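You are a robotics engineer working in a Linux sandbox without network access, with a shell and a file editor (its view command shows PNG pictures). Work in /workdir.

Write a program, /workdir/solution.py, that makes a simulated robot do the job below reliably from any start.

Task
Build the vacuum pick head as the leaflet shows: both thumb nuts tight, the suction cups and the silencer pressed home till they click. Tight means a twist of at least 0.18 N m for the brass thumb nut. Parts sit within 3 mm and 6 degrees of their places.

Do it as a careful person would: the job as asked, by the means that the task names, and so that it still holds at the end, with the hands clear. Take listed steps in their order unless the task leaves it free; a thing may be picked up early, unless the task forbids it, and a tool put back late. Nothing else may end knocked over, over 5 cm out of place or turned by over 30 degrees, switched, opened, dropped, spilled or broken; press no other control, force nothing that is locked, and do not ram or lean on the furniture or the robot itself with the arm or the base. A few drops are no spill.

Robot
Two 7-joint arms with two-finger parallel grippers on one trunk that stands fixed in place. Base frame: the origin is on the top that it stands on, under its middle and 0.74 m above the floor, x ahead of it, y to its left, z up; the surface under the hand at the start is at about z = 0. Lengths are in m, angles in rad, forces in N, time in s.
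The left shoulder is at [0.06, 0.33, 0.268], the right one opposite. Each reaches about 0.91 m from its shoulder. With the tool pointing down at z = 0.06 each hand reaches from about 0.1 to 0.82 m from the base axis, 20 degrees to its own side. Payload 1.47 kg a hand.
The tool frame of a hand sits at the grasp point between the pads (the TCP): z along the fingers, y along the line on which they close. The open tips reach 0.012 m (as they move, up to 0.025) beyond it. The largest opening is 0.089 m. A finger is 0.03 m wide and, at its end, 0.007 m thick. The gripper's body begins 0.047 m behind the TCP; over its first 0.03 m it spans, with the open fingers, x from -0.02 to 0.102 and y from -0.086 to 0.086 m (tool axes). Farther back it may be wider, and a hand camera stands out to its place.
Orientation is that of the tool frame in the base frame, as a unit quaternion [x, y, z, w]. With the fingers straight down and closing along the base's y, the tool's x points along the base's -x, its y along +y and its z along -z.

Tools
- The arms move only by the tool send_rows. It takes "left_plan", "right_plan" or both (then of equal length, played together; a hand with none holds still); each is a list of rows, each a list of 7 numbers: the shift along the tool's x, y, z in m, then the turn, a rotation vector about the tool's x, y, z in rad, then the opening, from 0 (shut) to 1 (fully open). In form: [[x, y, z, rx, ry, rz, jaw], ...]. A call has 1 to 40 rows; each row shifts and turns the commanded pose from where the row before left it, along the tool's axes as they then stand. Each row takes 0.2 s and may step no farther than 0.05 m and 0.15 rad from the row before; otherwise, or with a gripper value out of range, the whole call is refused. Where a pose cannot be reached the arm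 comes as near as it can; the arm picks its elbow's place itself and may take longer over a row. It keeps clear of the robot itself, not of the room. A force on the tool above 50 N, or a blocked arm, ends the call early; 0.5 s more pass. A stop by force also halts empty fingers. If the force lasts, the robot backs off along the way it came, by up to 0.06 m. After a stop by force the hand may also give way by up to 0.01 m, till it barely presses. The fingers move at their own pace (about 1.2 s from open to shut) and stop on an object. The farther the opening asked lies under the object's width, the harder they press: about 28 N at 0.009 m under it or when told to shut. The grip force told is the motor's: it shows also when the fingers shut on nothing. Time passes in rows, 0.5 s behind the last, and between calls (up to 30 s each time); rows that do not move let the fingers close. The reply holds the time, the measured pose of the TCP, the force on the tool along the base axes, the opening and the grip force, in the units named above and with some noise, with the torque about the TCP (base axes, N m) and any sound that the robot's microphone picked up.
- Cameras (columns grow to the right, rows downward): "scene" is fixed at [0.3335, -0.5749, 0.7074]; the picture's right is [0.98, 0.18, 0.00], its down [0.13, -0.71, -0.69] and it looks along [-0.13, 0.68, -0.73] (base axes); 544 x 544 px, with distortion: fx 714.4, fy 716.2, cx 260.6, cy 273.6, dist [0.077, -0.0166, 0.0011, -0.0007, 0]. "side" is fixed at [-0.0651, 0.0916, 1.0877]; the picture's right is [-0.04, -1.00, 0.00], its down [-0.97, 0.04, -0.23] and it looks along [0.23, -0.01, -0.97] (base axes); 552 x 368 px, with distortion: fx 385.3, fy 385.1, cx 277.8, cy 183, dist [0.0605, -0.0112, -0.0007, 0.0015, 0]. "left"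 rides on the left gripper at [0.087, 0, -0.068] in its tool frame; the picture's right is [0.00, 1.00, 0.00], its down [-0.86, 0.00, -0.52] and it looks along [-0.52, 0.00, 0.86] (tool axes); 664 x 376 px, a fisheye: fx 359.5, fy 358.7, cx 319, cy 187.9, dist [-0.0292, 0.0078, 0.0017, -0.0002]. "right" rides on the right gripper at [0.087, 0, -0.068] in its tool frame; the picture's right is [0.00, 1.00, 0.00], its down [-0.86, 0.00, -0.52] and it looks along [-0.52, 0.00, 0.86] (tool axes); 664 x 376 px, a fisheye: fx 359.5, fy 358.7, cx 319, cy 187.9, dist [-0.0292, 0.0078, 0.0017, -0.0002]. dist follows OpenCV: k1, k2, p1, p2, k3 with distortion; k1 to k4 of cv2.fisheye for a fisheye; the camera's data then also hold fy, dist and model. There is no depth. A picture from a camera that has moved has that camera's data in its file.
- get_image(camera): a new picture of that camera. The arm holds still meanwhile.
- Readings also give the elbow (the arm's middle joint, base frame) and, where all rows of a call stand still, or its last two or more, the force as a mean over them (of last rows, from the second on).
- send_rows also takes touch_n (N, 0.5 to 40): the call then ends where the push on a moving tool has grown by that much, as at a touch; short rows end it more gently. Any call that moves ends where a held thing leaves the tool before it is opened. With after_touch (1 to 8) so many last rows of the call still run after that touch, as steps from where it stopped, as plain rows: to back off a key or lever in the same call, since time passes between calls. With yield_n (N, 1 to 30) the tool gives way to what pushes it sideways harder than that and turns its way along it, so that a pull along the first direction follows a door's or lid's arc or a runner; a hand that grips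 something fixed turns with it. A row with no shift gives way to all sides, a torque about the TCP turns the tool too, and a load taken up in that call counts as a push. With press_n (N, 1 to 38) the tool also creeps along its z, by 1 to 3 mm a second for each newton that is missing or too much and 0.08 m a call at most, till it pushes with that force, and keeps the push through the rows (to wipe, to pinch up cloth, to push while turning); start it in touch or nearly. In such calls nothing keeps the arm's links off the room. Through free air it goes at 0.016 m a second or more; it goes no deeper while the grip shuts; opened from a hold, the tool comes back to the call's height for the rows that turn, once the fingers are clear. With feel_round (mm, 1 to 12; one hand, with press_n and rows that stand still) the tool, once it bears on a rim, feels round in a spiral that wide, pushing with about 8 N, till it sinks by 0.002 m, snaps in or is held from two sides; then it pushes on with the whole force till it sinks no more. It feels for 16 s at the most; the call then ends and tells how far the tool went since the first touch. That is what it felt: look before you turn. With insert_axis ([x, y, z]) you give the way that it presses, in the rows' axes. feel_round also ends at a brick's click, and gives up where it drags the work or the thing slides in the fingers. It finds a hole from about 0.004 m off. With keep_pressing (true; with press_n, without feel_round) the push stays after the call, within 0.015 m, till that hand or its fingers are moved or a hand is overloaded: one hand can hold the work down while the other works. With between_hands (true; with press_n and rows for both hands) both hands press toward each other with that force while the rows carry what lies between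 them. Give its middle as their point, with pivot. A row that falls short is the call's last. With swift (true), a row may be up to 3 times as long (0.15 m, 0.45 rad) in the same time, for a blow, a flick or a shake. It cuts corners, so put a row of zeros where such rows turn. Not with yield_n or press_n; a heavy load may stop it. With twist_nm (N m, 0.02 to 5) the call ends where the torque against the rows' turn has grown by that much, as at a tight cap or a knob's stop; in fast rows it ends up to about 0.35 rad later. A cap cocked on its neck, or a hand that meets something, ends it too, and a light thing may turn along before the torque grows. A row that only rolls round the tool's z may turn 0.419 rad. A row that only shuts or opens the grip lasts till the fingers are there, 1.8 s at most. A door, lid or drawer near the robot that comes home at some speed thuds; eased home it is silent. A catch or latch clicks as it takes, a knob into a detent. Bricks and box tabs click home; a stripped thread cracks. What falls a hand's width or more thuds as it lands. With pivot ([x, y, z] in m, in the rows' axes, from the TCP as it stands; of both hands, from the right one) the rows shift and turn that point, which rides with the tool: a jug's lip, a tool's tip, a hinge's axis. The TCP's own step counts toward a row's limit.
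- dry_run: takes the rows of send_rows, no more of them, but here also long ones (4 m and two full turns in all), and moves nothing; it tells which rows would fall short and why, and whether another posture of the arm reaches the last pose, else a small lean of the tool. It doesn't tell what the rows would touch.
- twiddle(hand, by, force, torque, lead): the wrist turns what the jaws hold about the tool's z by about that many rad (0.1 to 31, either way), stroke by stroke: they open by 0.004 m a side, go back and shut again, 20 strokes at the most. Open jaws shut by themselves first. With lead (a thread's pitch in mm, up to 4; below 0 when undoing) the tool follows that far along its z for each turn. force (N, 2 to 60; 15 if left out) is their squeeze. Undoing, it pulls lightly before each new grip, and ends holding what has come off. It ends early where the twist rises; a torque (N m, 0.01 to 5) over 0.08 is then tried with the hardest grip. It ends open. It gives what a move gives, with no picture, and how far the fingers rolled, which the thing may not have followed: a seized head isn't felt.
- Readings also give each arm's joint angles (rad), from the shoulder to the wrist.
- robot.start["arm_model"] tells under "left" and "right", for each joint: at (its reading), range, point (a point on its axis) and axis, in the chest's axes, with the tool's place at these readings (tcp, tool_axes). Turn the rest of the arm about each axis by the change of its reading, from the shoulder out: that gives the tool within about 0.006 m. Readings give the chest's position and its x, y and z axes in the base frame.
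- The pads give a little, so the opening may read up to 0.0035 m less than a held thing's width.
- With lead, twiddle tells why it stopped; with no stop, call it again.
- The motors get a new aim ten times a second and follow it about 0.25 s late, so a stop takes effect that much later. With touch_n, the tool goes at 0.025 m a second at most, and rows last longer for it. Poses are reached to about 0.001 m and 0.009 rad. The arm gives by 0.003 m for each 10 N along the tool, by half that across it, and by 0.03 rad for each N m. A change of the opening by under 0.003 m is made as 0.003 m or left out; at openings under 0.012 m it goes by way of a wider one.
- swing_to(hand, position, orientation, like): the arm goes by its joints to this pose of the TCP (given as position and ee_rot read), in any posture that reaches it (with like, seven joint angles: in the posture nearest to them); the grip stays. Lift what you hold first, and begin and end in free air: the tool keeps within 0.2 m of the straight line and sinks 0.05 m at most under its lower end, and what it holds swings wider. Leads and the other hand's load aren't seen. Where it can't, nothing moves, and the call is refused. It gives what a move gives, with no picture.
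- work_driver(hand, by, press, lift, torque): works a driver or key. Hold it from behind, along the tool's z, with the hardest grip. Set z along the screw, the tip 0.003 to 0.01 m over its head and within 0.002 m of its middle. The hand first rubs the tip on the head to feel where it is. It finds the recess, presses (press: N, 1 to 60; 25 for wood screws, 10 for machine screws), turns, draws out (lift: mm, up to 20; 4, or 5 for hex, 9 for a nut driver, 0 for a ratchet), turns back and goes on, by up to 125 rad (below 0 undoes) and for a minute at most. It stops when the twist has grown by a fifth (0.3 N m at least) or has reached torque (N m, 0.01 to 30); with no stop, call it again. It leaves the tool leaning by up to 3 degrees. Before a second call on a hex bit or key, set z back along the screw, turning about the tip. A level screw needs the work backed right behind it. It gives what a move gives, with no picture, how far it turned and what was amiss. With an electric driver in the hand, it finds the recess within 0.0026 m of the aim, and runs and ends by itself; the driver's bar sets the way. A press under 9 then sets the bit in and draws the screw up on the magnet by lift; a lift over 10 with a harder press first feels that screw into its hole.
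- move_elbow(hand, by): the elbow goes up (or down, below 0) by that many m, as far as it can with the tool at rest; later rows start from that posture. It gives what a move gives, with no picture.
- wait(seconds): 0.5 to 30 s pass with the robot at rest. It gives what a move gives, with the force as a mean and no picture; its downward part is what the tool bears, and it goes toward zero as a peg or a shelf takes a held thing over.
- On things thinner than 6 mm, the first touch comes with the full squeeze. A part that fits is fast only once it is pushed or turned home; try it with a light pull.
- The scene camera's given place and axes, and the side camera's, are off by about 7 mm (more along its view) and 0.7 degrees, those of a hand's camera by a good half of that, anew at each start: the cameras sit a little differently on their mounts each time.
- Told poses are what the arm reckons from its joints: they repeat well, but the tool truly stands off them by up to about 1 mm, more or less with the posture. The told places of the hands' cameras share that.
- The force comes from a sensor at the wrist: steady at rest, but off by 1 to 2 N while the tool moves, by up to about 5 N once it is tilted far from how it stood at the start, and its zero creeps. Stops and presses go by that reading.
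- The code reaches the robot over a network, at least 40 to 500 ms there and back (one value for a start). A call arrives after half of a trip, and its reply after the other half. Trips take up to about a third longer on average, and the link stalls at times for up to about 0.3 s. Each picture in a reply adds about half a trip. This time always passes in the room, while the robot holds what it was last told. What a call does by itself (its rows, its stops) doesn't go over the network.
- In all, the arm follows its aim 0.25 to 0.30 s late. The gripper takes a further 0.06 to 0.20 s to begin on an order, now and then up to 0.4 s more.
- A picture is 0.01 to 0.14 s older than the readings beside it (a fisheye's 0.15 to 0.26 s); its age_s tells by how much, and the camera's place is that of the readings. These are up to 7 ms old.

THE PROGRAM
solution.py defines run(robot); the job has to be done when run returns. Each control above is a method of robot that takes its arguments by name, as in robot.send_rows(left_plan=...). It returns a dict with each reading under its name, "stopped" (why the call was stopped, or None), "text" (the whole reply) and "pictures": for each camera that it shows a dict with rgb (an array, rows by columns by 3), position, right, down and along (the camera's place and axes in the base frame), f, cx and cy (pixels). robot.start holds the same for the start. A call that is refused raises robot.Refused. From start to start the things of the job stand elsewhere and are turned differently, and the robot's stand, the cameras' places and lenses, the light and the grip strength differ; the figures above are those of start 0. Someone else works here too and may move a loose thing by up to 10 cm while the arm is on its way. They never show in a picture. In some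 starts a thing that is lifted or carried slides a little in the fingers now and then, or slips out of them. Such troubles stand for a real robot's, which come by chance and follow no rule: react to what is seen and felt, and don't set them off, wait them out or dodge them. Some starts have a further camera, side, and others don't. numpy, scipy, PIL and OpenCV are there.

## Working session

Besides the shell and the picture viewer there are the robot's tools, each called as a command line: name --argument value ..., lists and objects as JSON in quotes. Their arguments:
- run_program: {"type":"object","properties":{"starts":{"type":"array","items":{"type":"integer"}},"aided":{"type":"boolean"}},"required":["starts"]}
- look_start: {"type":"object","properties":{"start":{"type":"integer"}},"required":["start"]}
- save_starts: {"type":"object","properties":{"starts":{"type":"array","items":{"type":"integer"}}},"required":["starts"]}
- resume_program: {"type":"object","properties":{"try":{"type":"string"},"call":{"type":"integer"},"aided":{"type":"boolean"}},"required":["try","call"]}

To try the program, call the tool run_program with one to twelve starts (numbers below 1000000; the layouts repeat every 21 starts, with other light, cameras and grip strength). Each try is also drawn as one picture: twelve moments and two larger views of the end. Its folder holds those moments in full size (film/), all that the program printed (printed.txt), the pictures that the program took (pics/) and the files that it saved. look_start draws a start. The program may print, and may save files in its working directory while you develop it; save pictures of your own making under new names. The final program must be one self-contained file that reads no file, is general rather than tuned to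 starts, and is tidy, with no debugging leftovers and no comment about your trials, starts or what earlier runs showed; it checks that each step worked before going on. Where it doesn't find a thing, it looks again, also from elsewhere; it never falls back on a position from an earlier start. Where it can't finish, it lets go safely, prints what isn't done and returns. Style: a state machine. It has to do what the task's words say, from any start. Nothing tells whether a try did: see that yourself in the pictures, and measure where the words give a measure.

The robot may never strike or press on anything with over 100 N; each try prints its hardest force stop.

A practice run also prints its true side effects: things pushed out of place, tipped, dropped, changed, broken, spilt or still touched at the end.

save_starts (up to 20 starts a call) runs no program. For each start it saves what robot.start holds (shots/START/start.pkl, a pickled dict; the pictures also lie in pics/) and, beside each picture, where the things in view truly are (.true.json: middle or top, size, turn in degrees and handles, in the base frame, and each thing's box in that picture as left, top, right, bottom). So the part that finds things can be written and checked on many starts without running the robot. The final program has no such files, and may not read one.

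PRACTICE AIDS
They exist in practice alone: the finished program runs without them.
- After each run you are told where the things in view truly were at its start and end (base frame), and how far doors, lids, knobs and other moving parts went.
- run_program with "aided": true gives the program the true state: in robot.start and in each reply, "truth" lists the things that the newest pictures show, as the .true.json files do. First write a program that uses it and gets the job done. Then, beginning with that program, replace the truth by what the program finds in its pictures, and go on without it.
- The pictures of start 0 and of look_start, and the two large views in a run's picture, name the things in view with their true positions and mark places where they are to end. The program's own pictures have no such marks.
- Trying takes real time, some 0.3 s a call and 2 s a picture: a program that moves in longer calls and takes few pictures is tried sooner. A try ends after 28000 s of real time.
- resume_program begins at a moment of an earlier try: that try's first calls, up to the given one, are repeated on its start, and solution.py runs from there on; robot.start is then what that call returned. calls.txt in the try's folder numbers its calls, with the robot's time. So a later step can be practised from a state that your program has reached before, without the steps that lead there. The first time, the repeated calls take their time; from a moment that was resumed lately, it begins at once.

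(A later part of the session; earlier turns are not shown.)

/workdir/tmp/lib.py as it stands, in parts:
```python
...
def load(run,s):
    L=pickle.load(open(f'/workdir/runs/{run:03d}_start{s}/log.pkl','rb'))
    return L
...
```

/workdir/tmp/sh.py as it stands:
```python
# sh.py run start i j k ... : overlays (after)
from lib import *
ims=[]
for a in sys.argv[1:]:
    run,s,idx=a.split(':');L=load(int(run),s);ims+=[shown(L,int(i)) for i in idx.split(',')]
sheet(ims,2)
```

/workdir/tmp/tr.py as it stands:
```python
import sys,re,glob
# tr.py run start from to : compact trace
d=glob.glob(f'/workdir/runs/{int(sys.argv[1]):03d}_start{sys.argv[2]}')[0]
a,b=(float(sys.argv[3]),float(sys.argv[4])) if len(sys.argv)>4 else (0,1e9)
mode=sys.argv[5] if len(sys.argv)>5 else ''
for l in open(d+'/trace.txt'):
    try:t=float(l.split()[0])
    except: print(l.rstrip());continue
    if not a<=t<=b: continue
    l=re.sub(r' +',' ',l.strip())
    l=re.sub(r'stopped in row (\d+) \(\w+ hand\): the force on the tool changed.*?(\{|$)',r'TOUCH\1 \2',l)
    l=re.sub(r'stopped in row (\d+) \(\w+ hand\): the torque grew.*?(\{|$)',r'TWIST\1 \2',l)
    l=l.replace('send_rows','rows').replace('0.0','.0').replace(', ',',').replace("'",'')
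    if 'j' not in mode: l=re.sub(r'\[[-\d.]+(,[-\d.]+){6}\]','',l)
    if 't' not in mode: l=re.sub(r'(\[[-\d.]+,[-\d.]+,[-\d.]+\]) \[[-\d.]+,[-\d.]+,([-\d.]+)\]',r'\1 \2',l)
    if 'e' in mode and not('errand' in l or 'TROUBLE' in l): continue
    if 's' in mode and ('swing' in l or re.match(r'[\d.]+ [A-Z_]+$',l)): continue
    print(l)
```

run_program --starts '[217,218,219,220,221,222,223,224,225,226,227,229]' --aided true

```text
start 217: the program ran to its end; ended at 776 s after 422 calls; force stops 0; side effects: none; picture: runs/045_start217/film.png
truly, at the start (base frame, m): sintered filter middle [0.061, -0.722, 0.007], turned 42.0 degrees; hard gasket middle [0.134, 0.056, 0.016], turned -90.0 degrees; cup plate middle [0.277, 0.012, 0.01], turned 114.0 degrees; brass thumb nut middle [0.059, -0.192, 0.008], turned 71.0 degrees; brass thumb nut middle [0.277, -0.403, 0.008], turned -101.0 degrees; suction cup middle [0.085, -0.624, 0.012], turned -37.0 degrees; suction cup middle [0.237, -0.767, 0.012], turned 132.0 degrees; suction cup middle [0.291, -0.285, 0.012], turned 50.0 degrees; suction cup middle [0.107, -0.563, 0.012], turned 164.0 degrees; suction cup middle [0.229, -0.337, 0.012], turned -133.0 degrees; plug-in silencer middle [0.139, -0.601, 0.02], turned 59.0 degrees; pick head leaflet middle [0.515, -0.228, 0.133], turned -82.0 degrees; plate rest middle [0.179, 0.056, 0.007], turned -90.0 degrees; peg board middle [0.25, -0.575, 0.011], turned -90.0 degrees; vacuum manifold middle [0.16, -0.266, 0.024], turned -90.0 degrees
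truly, at the end (base frame, m): sintered filter middle [0.296, -0.196, 0.021], turned 135.0 degrees; hard gasket middle [0.297, -0.197, 0.026], turned 135.0 degrees; cup plate middle [0.297, -0.196, 0.038], turned 135.0 degrees; brass thumb nut middle [0.228, -0.129, 0.044], turned 67.0 degrees; brass thumb nut middle [0.366, -0.265, 0.044], turned -104.0 degrees; suction cup middle [0.279, -0.179, 0.052], turned -34.0 degrees; suction cup middle [0.261, -0.161, 0.052], turned 148.0 degrees; suction cup middle [0.332, -0.232, 0.052], turned 52.0 degrees; suction cup middle [0.297, -0.196, 0.052], turned 150.0 degrees; suction cup middle [0.315, -0.214, 0.052], turned -179.0 degrees; plug-in silencer middle [0.193, -0.094, 0.035], turned 88.0 degrees
The pick head is built.
clock 776.2 pictures 47 cpu 58

start 218: the program ran to its end; ended at 778 s after 527 calls; force stops 0; side effects: none; picture: runs/045_start218/film.png
truly, at the start (base frame, m): sintered filter middle [0.076, -0.07, 0.007], turned -86.0 degrees; hard gasket middle [0.157, 0.56, 0.016], turned -113.0 degrees; cup plate middle [0.24, 0.525, 0.024], turned -113.0 degrees; brass thumb nut middle [0.081, -0.178, 0.008], turned 162.0 degrees; brass thumb nut middle [0.071, 0.048, 0.008], turned 129.0 degrees; suction cup middle [0.032, -0.067, 0.012], turned -2.0 degrees; suction cup middle [0.185, -0.043, 0.012], turned 41.0 degrees; suction cup middle [0.279, 0.129, 0.012], turned -56.0 degrees; suction cup middle [0.254, -0.272, 0.012], turned -178.0 degrees; suction cup middle [0.303, -0.189, 0.012], turned 70.0 degrees; plug-in silencer middle [0.12, -0.068, 0.02], turned -75.0 degrees; pick head leaflet middle [0.486, 0.135, 0.133], turned -97.0 degrees; peg board middle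 [0.25, -0.075, 0.011], turned -90.0 degrees; vacuum manifold middle [0.16, 0.234, 0.024], turned -90.0 degrees; plate rest middle [0.199, 0.542, 0.007], turned -113.0 degrees
truly, at the end (base frame, m): sintered filter middle [0.244, 0.185, 0.021], turned 46.0 degrees; hard gasket middle [0.243, 0.184, 0.026], turned -134.0 degrees; cup plate middle [0.244, 0.184, 0.038], turned -134.0 degrees; brass thumb nut middle [0.175, 0.115, 0.044], turned 99.0 degrees; brass thumb nut middle [0.311, 0.254, 0.044], turned -141.0 degrees; suction cup middle [0.244, 0.184, 0.052], turned -1.0 degrees; suction cup middle [0.227, 0.167, 0.052], turned 119.0 degrees; suction cup middle [0.209, 0.149, 0.052], turned -69.0 degrees; suction cup middle [0.279, 0.22, 0.052], turned -170.0 degrees; suction cup middle [0.262, 0.202, 0.052], turned 116.0 degrees; plug-in silencer middle [0.345, 0.289, 0.035], turned -46.0 degrees
[306 p28] GRASP: stopped in row 4 (left hand): the held thing left the tool; the commanded pose is now the measured one
[427 p32] GRASP: stopped in row 4 (left hand): the held thing left the tool; the commanded pose is now the measured one
The pick head is built.
clock 778.2 pictures 57 cpu 85

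start 219: the program ran to its end; ended at 757 s after 488 calls; force stops 0; side effects: none; picture: runs/045_start219/film.png
truly, at the start (base frame, m): sintered filter middle [0.351, -0.102, 0.007], turned 60.0 degrees; hard gasket middle [0.147, 0.57, 0.016], turned -92.0 degrees; cup plate middle [0.245, 0.531, 0.024], turned 78.0 degrees; brass thumb nut middle [0.11, 0.032, 0.008], turned -51.0 degrees; brass thumb nut middle [0.136, -0.032, 0.008], turned -165.0 degrees; suction cup middle [0.349, 0.204, 0.012], turned 151.0 degrees; suction cup middle [0.223, -0.172, 0.012], turned 50.0 degrees; suction cup middle [-0.037, 0.121, 0.012], turned -118.0 degrees; suction cup middle [0.203, -0.068, 0.012], turned -90.0 degrees; suction cup middle [0.338, -0.112, 0.025], turned -102.0 degrees; plug-in silencer middle [0.136, -0.226, 0.02], turned -114.0 degrees; pick head leaflet middle [0.496, 0.334, 0.133], turned -86.0 degrees; peg board middle [0.257, -0.062, 0.011], turned -90.0 degrees; vacuum manifold middle [0.16, 0.235, 0.024], turned -90.0 degrees
truly, at the end (base frame, m): sintered filter middle [0.305, 0.143, 0.021], turned 120.0 degrees; hard gasket middle [0.306, 0.143, 0.026], turned -60.0 degrees; cup plate middle [0.306, 0.144, 0.038], turned -60.0 degrees; brass thumb nut middle [0.355, 0.059, 0.044], turned -71.0 degrees; brass thumb nut middle [0.257, 0.227, 0.044], turned -162.0 degrees; suction cup middle [0.281, 0.187, 0.052], turned 136.0 degrees; suction cup middle [0.318, 0.122, 0.052], turned 138.0 degrees; suction cup middle [0.331, 0.1, 0.052], turned -148.0 degrees; suction cup middle [0.293, 0.165, 0.052], turned 30.0 degrees; suction cup middle [0.306, 0.144, 0.052], turned -102.0 degrees; plug-in silencer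 middle [0.38, 0.017, 0.035], turned -115.0 degrees
[141 p15] CARRY: the filter does not show in the fingers as it should
[146 p16] CARRY: the filter does not show in the fingers as it should
The pick head is built.
clock 757.2 pictures 55 cpu 68

start 220: the program ran to its end; ended at 772 s after 426 calls; force stops 0; side effects: none; picture: runs/045_start220/film.png
truly, at the start (base frame, m): sintered filter middle [0.205, 0.29, 0.007], turned 122.0 degrees; hard gasket middle [0.225, -0.584, 0.016], turned 91.0 degrees; cup plate middle [0.389, -0.561, 0.01], turned -78.0 degrees; brass thumb nut middle [0.289, -0.047, 0.008], turned 111.0 degrees; brass thumb nut middle [0.284, 0.062, 0.008], turned -112.0 degrees; suction cup middle [0.151, -0.197, 0.012], turned 169.0 degrees; suction cup middle [0.219, 0.103, 0.012], turned 7.0 degrees; suction cup middle [0.391, -0.172, 0.012], turned -4.0 degrees; suction cup middle [0.05, 0.124, 0.012], turned 39.0 degrees; suction cup middle [0.309, 0.145, 0.012], turned -96.0 degrees; plug-in silencer middle [0.061, 0.052, 0.02], turned -180.0 degrees; vacuum manifold middle [0.24, -0.235, 0.024], turned 90.0 degrees; peg board middle [0.15, 0.075, 0.011], turned 90.0 degrees
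truly, at the end (base frame, m): sintered filter middle [0.315, -0.243, 0.021], turned 120.0 degrees; hard gasket middle [0.315, -0.244, 0.026], turned 119.0 degrees; cup plate middle [0.315, -0.244, 0.038], turned -60.0 degrees; brass thumb nut middle [0.362, -0.328, 0.044], turned 19.0 degrees; brass thumb nut middle [0.266, -0.159, 0.044], turned 160.0 degrees; suction cup middle [0.34, -0.287, 0.052], turned 110.0 degrees; suction cup middle [0.315, -0.244, 0.052], turned -105.0 degrees; suction cup middle [0.327, -0.265, 0.052], turned 72.0 degrees; suction cup middle [0.29, -0.2, 0.052], turned -20.0 degrees; suction cup middle [0.303, -0.222, 0.052], turned 173.0 degrees; plug-in silencer middle [0.242, -0.117, 0.035], turned 163.0 degrees
[89 p8] GRASP: stopped in row 4 (right hand): the held thing left the tool; the commanded pose is now the measured one
The pick head is built.
clock 772.2 pictures 45 cpu 35

start 221: the program ran to its end; ended at 819 s after 474 calls; force stops 0; side effects: none; picture: runs/045_start221/film.png
truly, at the start (base frame, m): sintered filter middle [0.028, 0.161, 0.007], turned -107.0 degrees; hard gasket middle [0.039, 0.569, 0.016], turned -80.0 degrees; cup plate middle [0.145, 0.562, 0.024], turned 88.0 degrees; brass thumb nut middle [0.079, 0.053, 0.008], turned -105.0 degrees; brass thumb nut middle [0.308, 0.106, 0.008], turned -174.0 degrees; suction cup middle [0.077, 0.051, 0.028], turned -140.0 degrees; suction cup middle [0.083, -0.047, 0.012], turned 33.0 degrees; suction cup middle [0.301, -0.084, 0.012], turned 148.0 degrees; suction cup middle [0.223, -0.006, 0.028], turned 72.0 degrees; suction cup middle [0.346, 0.06, 0.012], turned 155.0 degrees; plug-in silencer middle [0.165, -0.17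, 0.02], turned -126.0 degrees; pick head leaflet middle [0.507, 0.345, 0.133], turned -103.0 degrees; peg board middle [0.23, -0.111, 0.011], turned -90.0 degrees; vacuum manifold middle [0.16, 0.234, 0.024], turned -90.0 degrees
truly, at the end (base frame, m): sintered filter middle [0.366, -0.121, 0.021], turned 60.0 degrees; hard gasket middle [0.366, -0.122, 0.026], turned -120.0 degrees; cup plate middle [0.366, -0.122, 0.038], turned 60.0 degrees; brass thumb nut middle [0.414, -0.037, 0.044], turned -49.0 degrees; brass thumb nut middle [0.318, -0.205, 0.044], turned 167.0 degrees; suction cup middle [0.378, -0.1, 0.052], turned -155.0 degrees; suction cup middle [0.39, -0.078, 0.052], turned 154.0 degrees; suction cup middle [0.353, -0.143, 0.052], turned 118.0 degrees; suction cup middle [0.366, -0.122, 0.052], turned 43.0 degrees; suction cup middle [0.341, -0.165, 0.052], turned 94.0 degrees; plug-in silencer middle [0.438, 0.006, 0.035], turned -110.0 degrees
The pick head is built.
clock 818.5 pictures 50 cpu 45

start 222: the program ran to its end; ended at 653 s after 438 calls; force stops 0; side effects: none; picture: runs/045_start222/film.png
truly, at the start (base frame, m): sintered filter middle [0.303, 0.26, 0.007], turned 119.0 degrees; hard gasket middle [0.232, -0.056, 0.016], turned 117.0 degrees; cup plate middle [0.14, -0.071, 0.024], turned 96.0 degrees; brass thumb nut middle [0.116, 0.178, 0.008], turned -121.0 degrees; brass thumb nut middle [0.291, 0.633, 0.008], turned 129.0 degrees; suction cup middle [0.149, 0.541, 0.007], turned -71.0 degrees; suction cup middle [0.335, 0.336, 0.012], turned 89.0 degrees; suction cup middle [0.314, 0.48, 0.012], turned -29.0 degrees; suction cup middle [0.322, 0.558, 0.012], turned -153.0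 degrees; suction cup middle [0.292, 0.42, 0.012], turned 135.0 degrees; plug-in silencer middle [0.029, 0.665, 0.02], turned 113.0 degrees; peg board middle [0.105, 0.623, 0.011], turned 90.0 degrees; plate rest middle [0.192, -0.077, 0.007], turned 117.0 degrees
truly, at the end (base frame, m): sintered filter middle [0.306, 0.015, 0.021], turned 105.0 degrees; hard gasket middle [0.306, 0.015, 0.026], turned 105.0 degrees; cup plate middle [0.306, 0.015, 0.038], turned 105.0 degrees; brass thumb nut middle [0.281, 0.109, 0.044], turned -112.0 degrees; brass thumb nut middle [0.331, -0.078, 0.044], turned 93.0 degrees; suction cup middle [0.293, 0.063, 0.052], turned -61.0 degrees; suction cup middle [0.319, -0.033, 0.052], turned 119.0 degrees; suction cup middle [0.306, 0.015, 0.052], turned -104.0 degrees; suction cup middle [0.3, 0.039, 0.052], turned 177.0 degrees; suction cup middle [0.313, -0.009, 0.052], turned -16.0 degrees; plug-in silencer middle [0.268, 0.156, 0.035], turned 68.0 degrees; pick head leaflet middle [-0.15, 0.383, 0.133], turned 94.0 degrees
The pick head is built.
clock 652.8 pictures 47 cpu 53

start 223: the program ran to its end; ended at 701 s after 472 calls; force stops 0; side effects: none; picture: runs/045_start223/film.png
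truly, at the start (base frame, m): sintered filter middle [0.06, -0.496, 0.007], turned 52.0 degrees; hard gasket middle [0.11, 0.109, 0.016], turned -81.0 degrees; cup plate middle [0.231, 0.167, 0.023], turned -92.0 degrees; brass thumb nut middle [0.26, -0.169, 0.008], turned 9.0 degrees; brass thumb nut middle [0.33, -0.378, 0.008], turned 5.0 degrees; suction cup middle [-0.011, -0.219, 0.012], turned -82.0 degrees; suction cup middle [0.105, -0.234, 0.012], turned -57.0 degrees; suction cup middle [0.146, -0.415, 0.012], turned 83.0 degrees; suction cup middle [0.301, -0.537, 0.012], turned -148.0 degrees; suction cup middle [0.265, -0.634, 0.012], turned -96.0 degrees; plug-in silencer middle [0.302, -0.612, 0.02], turned 57.0 degrees; pick head leaflet middle [0.468, -0.187, 0.133], turned -90.0 degrees; peg board middle [0.232, -0.5, 0.011], turned -90.0 degrees; vacuum manifold middle [0.16, -0.166, 0.024], turned -90.0 degrees; plate rest middle [0.154, 0.116, 0.007], turned -81.0 degrees
truly, at the end (base frame, m): sintered filter middle [0.324, 0.124, 0.021], turned 75.0 degrees; hard gasket middle [0.325, 0.124, 0.026], turned -105.0 degrees; cup plate middle [0.325, 0.125, 0.038], turned -105.0 degrees; brass thumb nut middle [0.35, 0.218, 0.044], turned 6.0 degrees; brass thumb nut middle [0.301, 0.031, 0.044], turned -13.0 degrees; suction cup middle [0.331, 0.149, 0.052], turned -68.0 degrees; suction cup middle [0.338, 0.173, 0.052], turned 169.0 degrees; suction cup middle [0.325, 0.125, 0.052], turned -125.0 degrees; suction cup middle [0.319, 0.101, 0.052], turned -118.0 degrees; suction cup middle [0.312, 0.076, 0.052], turned -7.0 degrees; plug-in silencer middle [0.288, -0.017, 0.035], turned 72.0 degrees
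The pick head is built.
clock 701.4 pictures 46 cpu 49

start 224: the program ran to its end; ended at 829 s after 485 calls; force stops 0; side effects: none; picture: runs/045_start224/film.png
truly, at the start (base frame, m): sintered filter middle [0.208, 0.075, 0.007], turned -121.0 degrees; hard gasket middle [0.285, -0.48, 0.016], turned 98.0 degrees; cup plate middle [0.196, -0.492, 0.024], turned 98.0 degrees; brass thumb nut middle [0.032, -0.136, 0.008], turned 113.0 degrees; brass thumb nut middle [0.26, -0.045, 0.008], turned 4.0 degrees; suction cup middle [0.165, -0.021, 0.012], turned 132.0 degrees; suction cup middle [0.282, -0.215, 0.012], turned -89.0 degrees; suction cup middle [0.016, 0.104, 0.012], turned 21.0 degrees; suction cup middle [0.14, 0.137, 0.012], turned -147.0 degrees; suction cup middle [0.3, 0.008, 0.012], turned 55.0 degrees; plug-in silencer middle [0.171, 0.214, 0.02], turned -117.0 degrees; plate rest middle [0.241, -0.486, 0.007], turned 98.0 degrees; vacuum manifold middle [0.19, -0.185, 0.024], turned 90.0 degrees
truly, at the end (base frame, m): sintered filter middle [0.103, -0.646, 0.021], turned 165.0 degrees; hard gasket middle [0.103, -0.646, 0.026], turned -15.0 degrees; cup plate middle [0.105, -0.647, 0.038], turned -15.0 degrees; brass thumb nut middle [0.011, -0.622, 0.044], turned -177.0 degrees; brass thumb nut middle [0.198, -0.672, 0.044], turned -32.0 degrees; suction cup middle [0.129, -0.654, 0.052], turned 102.0 degrees; suction cup middle [0.153, -0.66, 0.052], turned -119.0 degrees; suction cup middle [0.081, -0.641, 0.052], turned -25.0 degrees; suction cup middle [0.057, -0.634, 0.052], turned 33.0 degrees; suction cup middle [0.105, -0.647, 0.052], turned 40.0 degrees; plug-in silencer middle [-0.037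, -0.609, 0.035], turned -117.0 degrees; dispenser pump middle [0.065, 0.76, 0.064], turned 90.0 degrees
[181 p18] CARRY: the cup plate does not show in the fingers as it should
[224 p20] RELEASE: the cup plate is not home
The pick head is built.
clock 828.6 pictures 49 cpu 49

start 225: the program ran to its end; ended at 792 s after 497 calls; force stops 0; side effects: none; picture: runs/045_start225/film.png
truly, at the start (base frame, m): sintered filter middle [0.173, -0.43, 0.007], turned -105.0 degrees; hard gasket middle [0.179, 0.347, 0.016], turned -91.0 degrees; cup plate middle [0.331, 0.389, 0.017], turned -89.0 degrees; brass thumb nut middle [0.082, -0.053, 0.008], turned -31.0 degrees; brass thumb nut middle [0.054, -0.224, 0.008], turned -63.0 degrees; suction cup middle [0.216, -0.268, 0.012], turned 141.0 degrees; suction cup middle [0.294, -0.322, 0.012], turned 36.0 degrees; suction cup middle [0.272, -0.016, 0.012], turned -107.0 degrees; suction cup middle [0.297, -0.093, 0.012], turned 91.0 degrees; suction cup middle [0.009, -0.112, 0.012], turned -158.0 degrees; plug-in silencer middle [0.089, -0.151, 0.02], turned -79.0 degrees; pick head leaflet middle [0.503, -0.035, 0.133], turned -80.0 degrees; peg board middle [0.25, -0.275, 0.011], turned -90.0 degrees; vacuum manifold middle [0.16, 0.035, 0.024], turned -90.0 degrees
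truly, at the end (base frame, m): hard gasket middle [0.201, 0.065, 0.026], turned 90.0 degrees; cup plate middle [0.201, 0.065, 0.038], turned -90.0 degrees; brass thumb nut middle [0.2, 0.162, 0.044], turned -93.0 degrees; brass thumb nut middle [0.201, -0.032, 0.044], turned -38.0 degrees; suction cup middle [0.201, 0.04, 0.052], turned -145.0 degrees; suction cup middle [0.201, 0.015, 0.052], turned -26.0 degrees; suction cup middle [0.201, 0.115, 0.052], turned -106.0 degrees; suction cup middle [0.201, 0.09, 0.052], turned -149.0 degrees; suction cup middle [0.201, 0.065, 0.052], turned 159.0 degrees; plug-in silencer middle [0.201, -0.081, 0.035], turned -64.0 degrees
The pick head is built.
clock 792.4 pictures 50 cpu 66

start 226: the program ran to its end; ended at 990 s after 562 calls; force stops 0; side effects: none; picture: runs/045_start226/film.png
truly, at the start (base frame, m): sintered filter middle [0.121, -0.716, 0.007], turned 48.0 degrees; hard gasket middle [0.129, 0.064, 0.016], turned -97.0 degrees; cup plate middle [0.238, 0.085, 0.024], turned 86.0 degrees; brass thumb nut middle [0.059, -0.246, 0.008], turned -69.0 degrees; brass thumb nut middle [0.117, -0.562, 0.008], turned 72.0 degrees; suction cup middle [0.114, -0.25, 0.012], turned -13.0 degrees; suction cup middle [0.211, -0.717, 0.012], turned 39.0 degrees; suction cup middle [0.229, -0.716, 0.012], turned 97.0 degrees; suction cup middle [0.336, -0.683, 0.012], turned -23.0 degrees; suction cup middle [0.043, -0.647, 0.012], turned -44.0 degrees; plug-in silencer middle [0.058, -0.496, 0.02], turned -152.0 degrees; pick head leaflet middle [0.429, -0.135, 0.133], turned -103.0 degrees; plate rest middle [0.173, 0.059, 0.007], turned -97.0 degrees; peg board middle [0.243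, -0.547, 0.011], turned -98.0 degrees
truly, at the end (base frame, m): sintered filter middle [0.321, 0.159, 0.021], turned 90.0 degrees; hard gasket middle [0.32, 0.159, 0.026], turned -90.0 degrees; cup plate middle [0.321, 0.159, 0.038], turned 91.0 degrees; brass thumb nut middle [0.32, 0.255, 0.044], turned 0.0 degrees; brass thumb nut middle [0.321, 0.061, 0.044], turned 99.0 degrees; suction cup middle [0.321, 0.109, 0.052], turned 47.0 degrees; suction cup middle [0.32, 0.184, 0.052], turned -81.0 degrees; suction cup middle [0.32, 0.209, 0.052], turned 63.0 degrees; suction cup middle [0.321, 0.134, 0.052], turned 21.0 degrees; suction cup middle [0.321, 0.159, 0.052], turned 47.0 degrees; plug-in silencer middle [0.319, 0.304, 0.035], turned -120.0 degrees
[205 p17] CARRY: the gasket does not show in the fingers as it should
[209 p18] CARRY: the gasket does not show in the fingers as it should
The pick head is built.
clock 989.9 pictures 59 cpu 59

start 227: the program ran to its end; ended at 824 s after 507 calls; force stops 0; side effects: none; picture: runs/045_start227/film.png
truly, at the start (base frame, m): sintered filter middle [0.217, 0.207, 0.007], turned 95.0 degrees; hard gasket middle [0.058, 0.548, 0.016], turned -63.0 degrees; cup plate middle [0.171, 0.628, 0.021], turned -58.0 degrees; brass thumb nut middle [0.157, -0.087, 0.008], turned 115.0 degrees; brass thumb nut middle [0.386, -0.162, 0.008], turned 24.0 degrees; suction cup middle [0.247, 0.3, 0.012], turned -128.0 degrees; suction cup middle [0.267, 0.101, 0.012], turned 180.0 degrees; suction cup middle [0.312, 0.056, 0.012], turned -114.0 degrees; suction cup middle [0.267, 0.197, 0.012], turned 151.0 degrees; suction cup middle [0.009, -0.146, 0.012], turned -179.0 degrees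; plug-in silencer middle [0.343, -0.041, 0.02], turned 167.0 degrees; pick head leaflet middle [0.404, 0.306, 0.133], turned -90.0 degrees; peg board middle [0.25, -0.075, 0.011], turned -90.0 degrees; plate rest middle [0.098, 0.568, 0.007], turned -63.0 degrees; vacuum manifold middle [0.16, 0.235, 0.024], turned -90.0 degrees
truly, at the end (base frame, m): sintered filter middle [0.317, -0.189, 0.021], turned 90.0 degrees; hard gasket middle [0.318, -0.191, 0.026], turned -90.0 degrees; cup plate middle [0.318, -0.189, 0.038], turned -90.0 degrees; brass thumb nut middle [0.318, -0.287, 0.044], turned 141.0 degrees; brass thumb nut middle [0.318, -0.093, 0.044], turned -23.0 degrees; suction cup middle [0.318, -0.239, 0.052], turned 10.0 degrees; suction cup middle [0.318, -0.189, 0.052], turned -150.0 degrees; suction cup middle [0.318, -0.164, 0.052], turned -114.0 degrees; suction cup middle [0.318, -0.214, 0.052], turned -179.0 degrees; suction cup middle [0.318, -0.139, 0.052], turned -119.0 degrees; plug-in silencer middle [0.319, -0.336, 0.035], turned -177.0 degrees
The pick head is built.
clock 824.2 pictures 46 cpu 50

start 229: the program ran to its end; ended at 724 s after 470 calls; force stops 0; side effects: none; picture: runs/045_start229/film.png
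truly, at the start (base frame, m): sintered filter middle [0.087, 0.634, 0.007], turned -84.0 degrees; hard gasket middle [0.201, -0.105, 0.016], turned 100.0 degrees; cup plate middle [0.327, -0.041, 0.01], turned -83.0 degrees; brass thumb nut middle [-0.008, 0.186, 0.008], turned -156.0 degrees; brass thumb nut middle [0.261, 0.318, 0.008], turned -152.0 degrees; suction cup middle [0.317, 0.614, 0.012], turned 86.0 degrees; suction cup middle [0.247, 0.659, 0.012], turned 94.0 degrees; suction cup middle [0.003, 0.231, 0.012], turned -161.0 degrees; suction cup middle [0.173, 0.637, 0.028], turned 31.0 degrees; suction cup middle [0.137, 0.67, 0.012], turned -82.0 degrees; plug-in silencer middle [0.025, 0.516, 0.02], turned 133.0 degrees; peg board middle [0.186, 0.576, 0.011], turned 87.0 degrees; vacuum manifold middle [0.19, 0.215, 0.024], turned 90.0 degrees; plate rest middle [0.157, -0.113, 0.007], turned 100.0 degrees
truly, at the end (base frame, m): sintered filter middle [0.25, 0.139, 0.021], turned -120.0 degrees; hard gasket middle [0.249, 0.139, 0.026], turned 60.0 degrees; cup plate middle [0.249, 0.14, 0.038], turned -120.0 degrees; brass thumb nut middle [0.297, 0.223, 0.044], turned -116.0 degrees; brass thumb nut middle [0.201, 0.055, 0.044], turned -148.0 degrees; suction cup middle [0.237, 0.118, 0.052], turned 12.0 degrees; suction cup middle [0.261, 0.161, 0.052], turned -5.0 degrees; suction cup middle [0.224, 0.096, 0.052], turned -177.0 degrees; suction cup middle [0.249, 0.14, 0.052], turned 29.0 degrees; suction cup middle [0.274, 0.183, 0.052], turned 160.0 degrees; plug-in silencer middle [0.321, 0.266, 0.035], turned 136.0 degrees
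[214 p20] GRASP: the fingers shut on 0.0000 m instead of the thumb nut
The pick head is built.
clock 724.3 pictures 50 cpu 64
```

```bash
cd /workdir/tmp && export OMP_NUM_THREADS=1 && python - <<'EOF'
from lib import *
L=load(45,225)
for i,l in enumerate(L):
    for t in l['truth'] or []:
        if 'filter' in t['name'] or ('manifold' in t['name'] and i>12): print(i,t['name'][:8],t['centre'],t['yaw'],t['tilt'],end=' | ')
print()
EOF
python tr.py 045 224 150 260 e | cut -c1-150; python tr.py 045 226 170 280 e | cut -c1-150; python sh.py 45:224:17,18,19,20 45:226:17,18
```

```text
0 sintered [0.173, -0.43, 0.007] -105.0 0 | 1 sintered [0.173, -0.43, 0.007] -105.0 0 | 2 sintered [0.173, -0.43, 0.007] -105.0 0 | 3 sintered [0.173, -0.43, 0.007] -105.0 0 | 4 sintered [0.173, -0.43, 0.007] -105.0 0 | 5 sintered [0.173, -0.43, 0.007] -105.0 0 | 6 sintered [0.173, -0.43, 0.007] -105.0 0 | 7 sintered [0.173, -0.43, 0.007] -105.0 0 | 8 sintered [0.173, -0.43, 0.007] -105.0 0 | 9 sintered [0.173, -0.43, 0.007] -105.0 0 | 10 sintered [0.173, -0.43, 0.007] -105.0 0 | 11 sintered [0.173, -0.43, 0.007] -105.0 0 | 12 sintered [0.276, 0.084, 0.101] 90.0 0 | 13 sintered [0.201, 0.063, 0.021] 90.0 0 | 13 vacuum m [0.201, 0.039, 0.024] -90.0 0 | 14 sintered [0.201, 0.063, 0.021] 90.0 0 | 14 vacuum m [0.201, 0.039, 0.024] -90.0 0 | 15 sintered [0.201, 0.063, 0.021] 90.0 0 | 15 vacuum m [0.201, 0.039, 0.024] -90.0 0 | 16 sintered [0.202, 0.063, 0.021] 90.0 0 | 16 vacuum m [0.201, 0.039, 0.024] -90.0 0 | 17 sintered [0.202, 0.063, 0.021] 90.0 0 | 17 vacuum m [0.201, 0.039, 0.024] -90.0 0 | 18 sintered [0.202, 0.063, 0.021] 90.0 0 | 18 vacuum m [0.201, 0.039, 0.024] -90.0 0 | 19 sintered [0.202, 0.063, 0.021] 90.0 0 | 19 vacuum m [0.201, 0.039, 0.024] -90.0 0 | 20 sintered [0.202, 0.063, 0.021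] 90.0 0 | 20 vacuum m [0.201, 0.039, 0.024] -90.0 0 | 21 sintered [0.202, 0.063, 0.021] 90.0 0 | 21 vacuum m [0.201, 0.039, 0.024] -90.0 0 | 22 sintered [0.202, 0.063, 0.021] 90.0 0 | 22 vacuum m [0.201, 0.039, 0.024] -90.0 0 | 23 sintered [0.202, 0.063, 0.021] 90.0 0 | 23 vacuum m [0.201, 0.039, 0.024] -90.0 0 | 24 sintered [0.202, 0.063, 0.021] 90.0 0 | 24 vacuum m [0.201, 0.039, 0.024] -90.0 0 | 25 sintered [0.202, 0.063, 0.021] 90.0 0 | 25 vacuum m [0.201, 0.039, 0.024] -90.0 0 | 26 sintered [0.201, 0.065, 0.021] 91.0 0 | 26 vacuum m [0.201, 0.041, 0.024] -90.0 0 | 27 sintered [0.201, 0.065, 0.021] 91.0 0 | 27 vacuum m [0.201, 0.041, 0.024] -90.0 0 | 28 sintered [0.201, 0.065, 0.021] 91.0 0 | 28 vacuum m [0.201, 0.041, 0.024] -90.0 0 | 29 sintered [0.201, 0.065, 0.021] 91.0 0 | 29 vacuum m [0.201, 0.041, 0.024] -90.0 0 | 30 sintered [0.201, 0.065, 0.021] 91.0 0 | 30 vacuum m [0.201, 0.041, 0.024] -90.0 0 | 31 sintered [0.201, 0.065, 0.021] 91.0 0 | 31 vacuum m [0.2, 0.041, 0.024] -90.0 0 | 32 sintered [0.201, 0.065, 0.021] 91.0 0 | 32 vacuum m [0.2, 0.041, 0.024] -90.0 0 | 33 sintered [0.201, 0.065, 0.021] 91.0 0 | 33 vacuum m [0.2, 0.041, 0.024] -90.0 0 | 34 sintered [0.201, 0.065, 0.021] 91.0 0 | 34 vacuum m [0.2, 0.041, 0.024] -90.0 0 | 35 sintered [0.201, 0.065, 0.021] 91.0 0 | 35 vacuum m [0.2, 0.041, 0.024] -90.0 0 | 36 sintered [0.201, 0.065, 0.021] 91.0 0 | 36 vacuum m [0.2, 0.041, 0.024] -90.0 0 | 37 sintered [0.201, 0.065, 0.021] 91.0 0 | 37 vacuum m [0.2, 0.041, 0.024] -90.0 0 | 38 sintered [0.201, 0.065, 0.021] 91.0 0 | 38 vacuum m [0.2, 0.041, 0.024] -90.0 0 | 39 sintered [0.201, 0.065, 0.021] 91.0 0 | 39 vacuum m [0.2, 0.041, 0.024] -90.0 0 | 40 sintered [0.201, 0.065, 0.021] 91.0 0 | 40 vacuum m [0.2, 0.041, 0.024] -90.0 0 | 41 sintered [0.201, 0.065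, 0.021] 91.0 0 | 41 vacuum m [0.2, 0.041, 0.024] -90.0 0 | 42 sintered [0.201, 0.065, 0.021] 91.0 0 | 42 vacuum m [0.2, 0.041, 0.024] -90.0 0 | 43 sintered [0.201, 0.065, 0.021] 91.0 0 | 43 vacuum m [0.2, 0.041, 0.024] -90.0 0 | 44 sintered [0.201, 0.065, 0.021] 91.0 0 | 44 vacuum m [0.2, 0.041, 0.024] -90.0 0 | 45 sintered [0.201, 0.065, 0.021] 91.0 0 | 45 vacuum m [0.2, 0.041, 0.024] -90.0 0 | 46 sintered [0.201, 0.065, 0.021] 91.0 0 | 46 vacuum m [0.2, 0.041, 0.024] -90.0 0 | 47 sintered [0.201, 0.065, 0.021] 91.0 0 | 47 vacuum m [0.2, 0.041, 0.024] -90.0 0 | 48 sintered [0.201, 0.065, 0.021] 91.0 0 | 48 vacuum m [0.2, 0.041, 0.024] -90.0 0 | 49 sintered [0.201, 0.065, 0.021] 91.0 0 | 49 vacuum m [0.2, 0.041, 0.024] -90.0 0 | 
161.3 errand right cup plate att 0 -> cup plate over the studs cost 2.5 open .064 lean -15 [0.1953 -0.4895 .0402] [0.1034 -0.6467 .0277] cpu 1.8
167.6 errand right cup plate att 0 -> cup plate over the studs cost 2.3 open .064 lean -15 [0.1959 -0.4897 .0394] [0.1034 -0.6467 .0277] cpu 1.6
180.8 TROUBLE CARRY the cup plate does not show in the fingers as it should
223.9 TROUBLE RELEASE the cup plate is not home
226.8 errand right cup plate att 0 -> cup plate over the studs cost 2.1 open .064 lean -13 [0.1055 -0.6481 .0573] [0.1027 -0.6474 .0277] cpu 1.9
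185.4 errand right gasket att 0 -> gasket over the studs cost 1.4 open .064 lean -0 [0.1288 .0648 .0290] [0.3200 0.1576 .0239] cpu 0.3
191.1 errand right gasket att 0 -> gasket over the studs cost 1.6 open .064 lean 0 [0.1285 .0643 .0283] [0.3188 0.1572 .0240] cpu 0.6
204.6 TROUBLE CARRY the gasket does not show in the fingers as it should
209.2 TROUBLE CARRY the gasket does not show in the fingers as it should
228.6 errand right gasket att 0 -> gasket over the studs cost 1.3 open .064 lean 0 [0.1809 -.0994 .0223] [0.3194 0.1568 .0239] cpu 0.6
275.8 errand right cup plate att 0 -> cup plate over the studs cost 1.8 open .064 lean 0 [0.2377 .0856 .0367] [0.3193 0.1571 .0277] cpu 1.3
```

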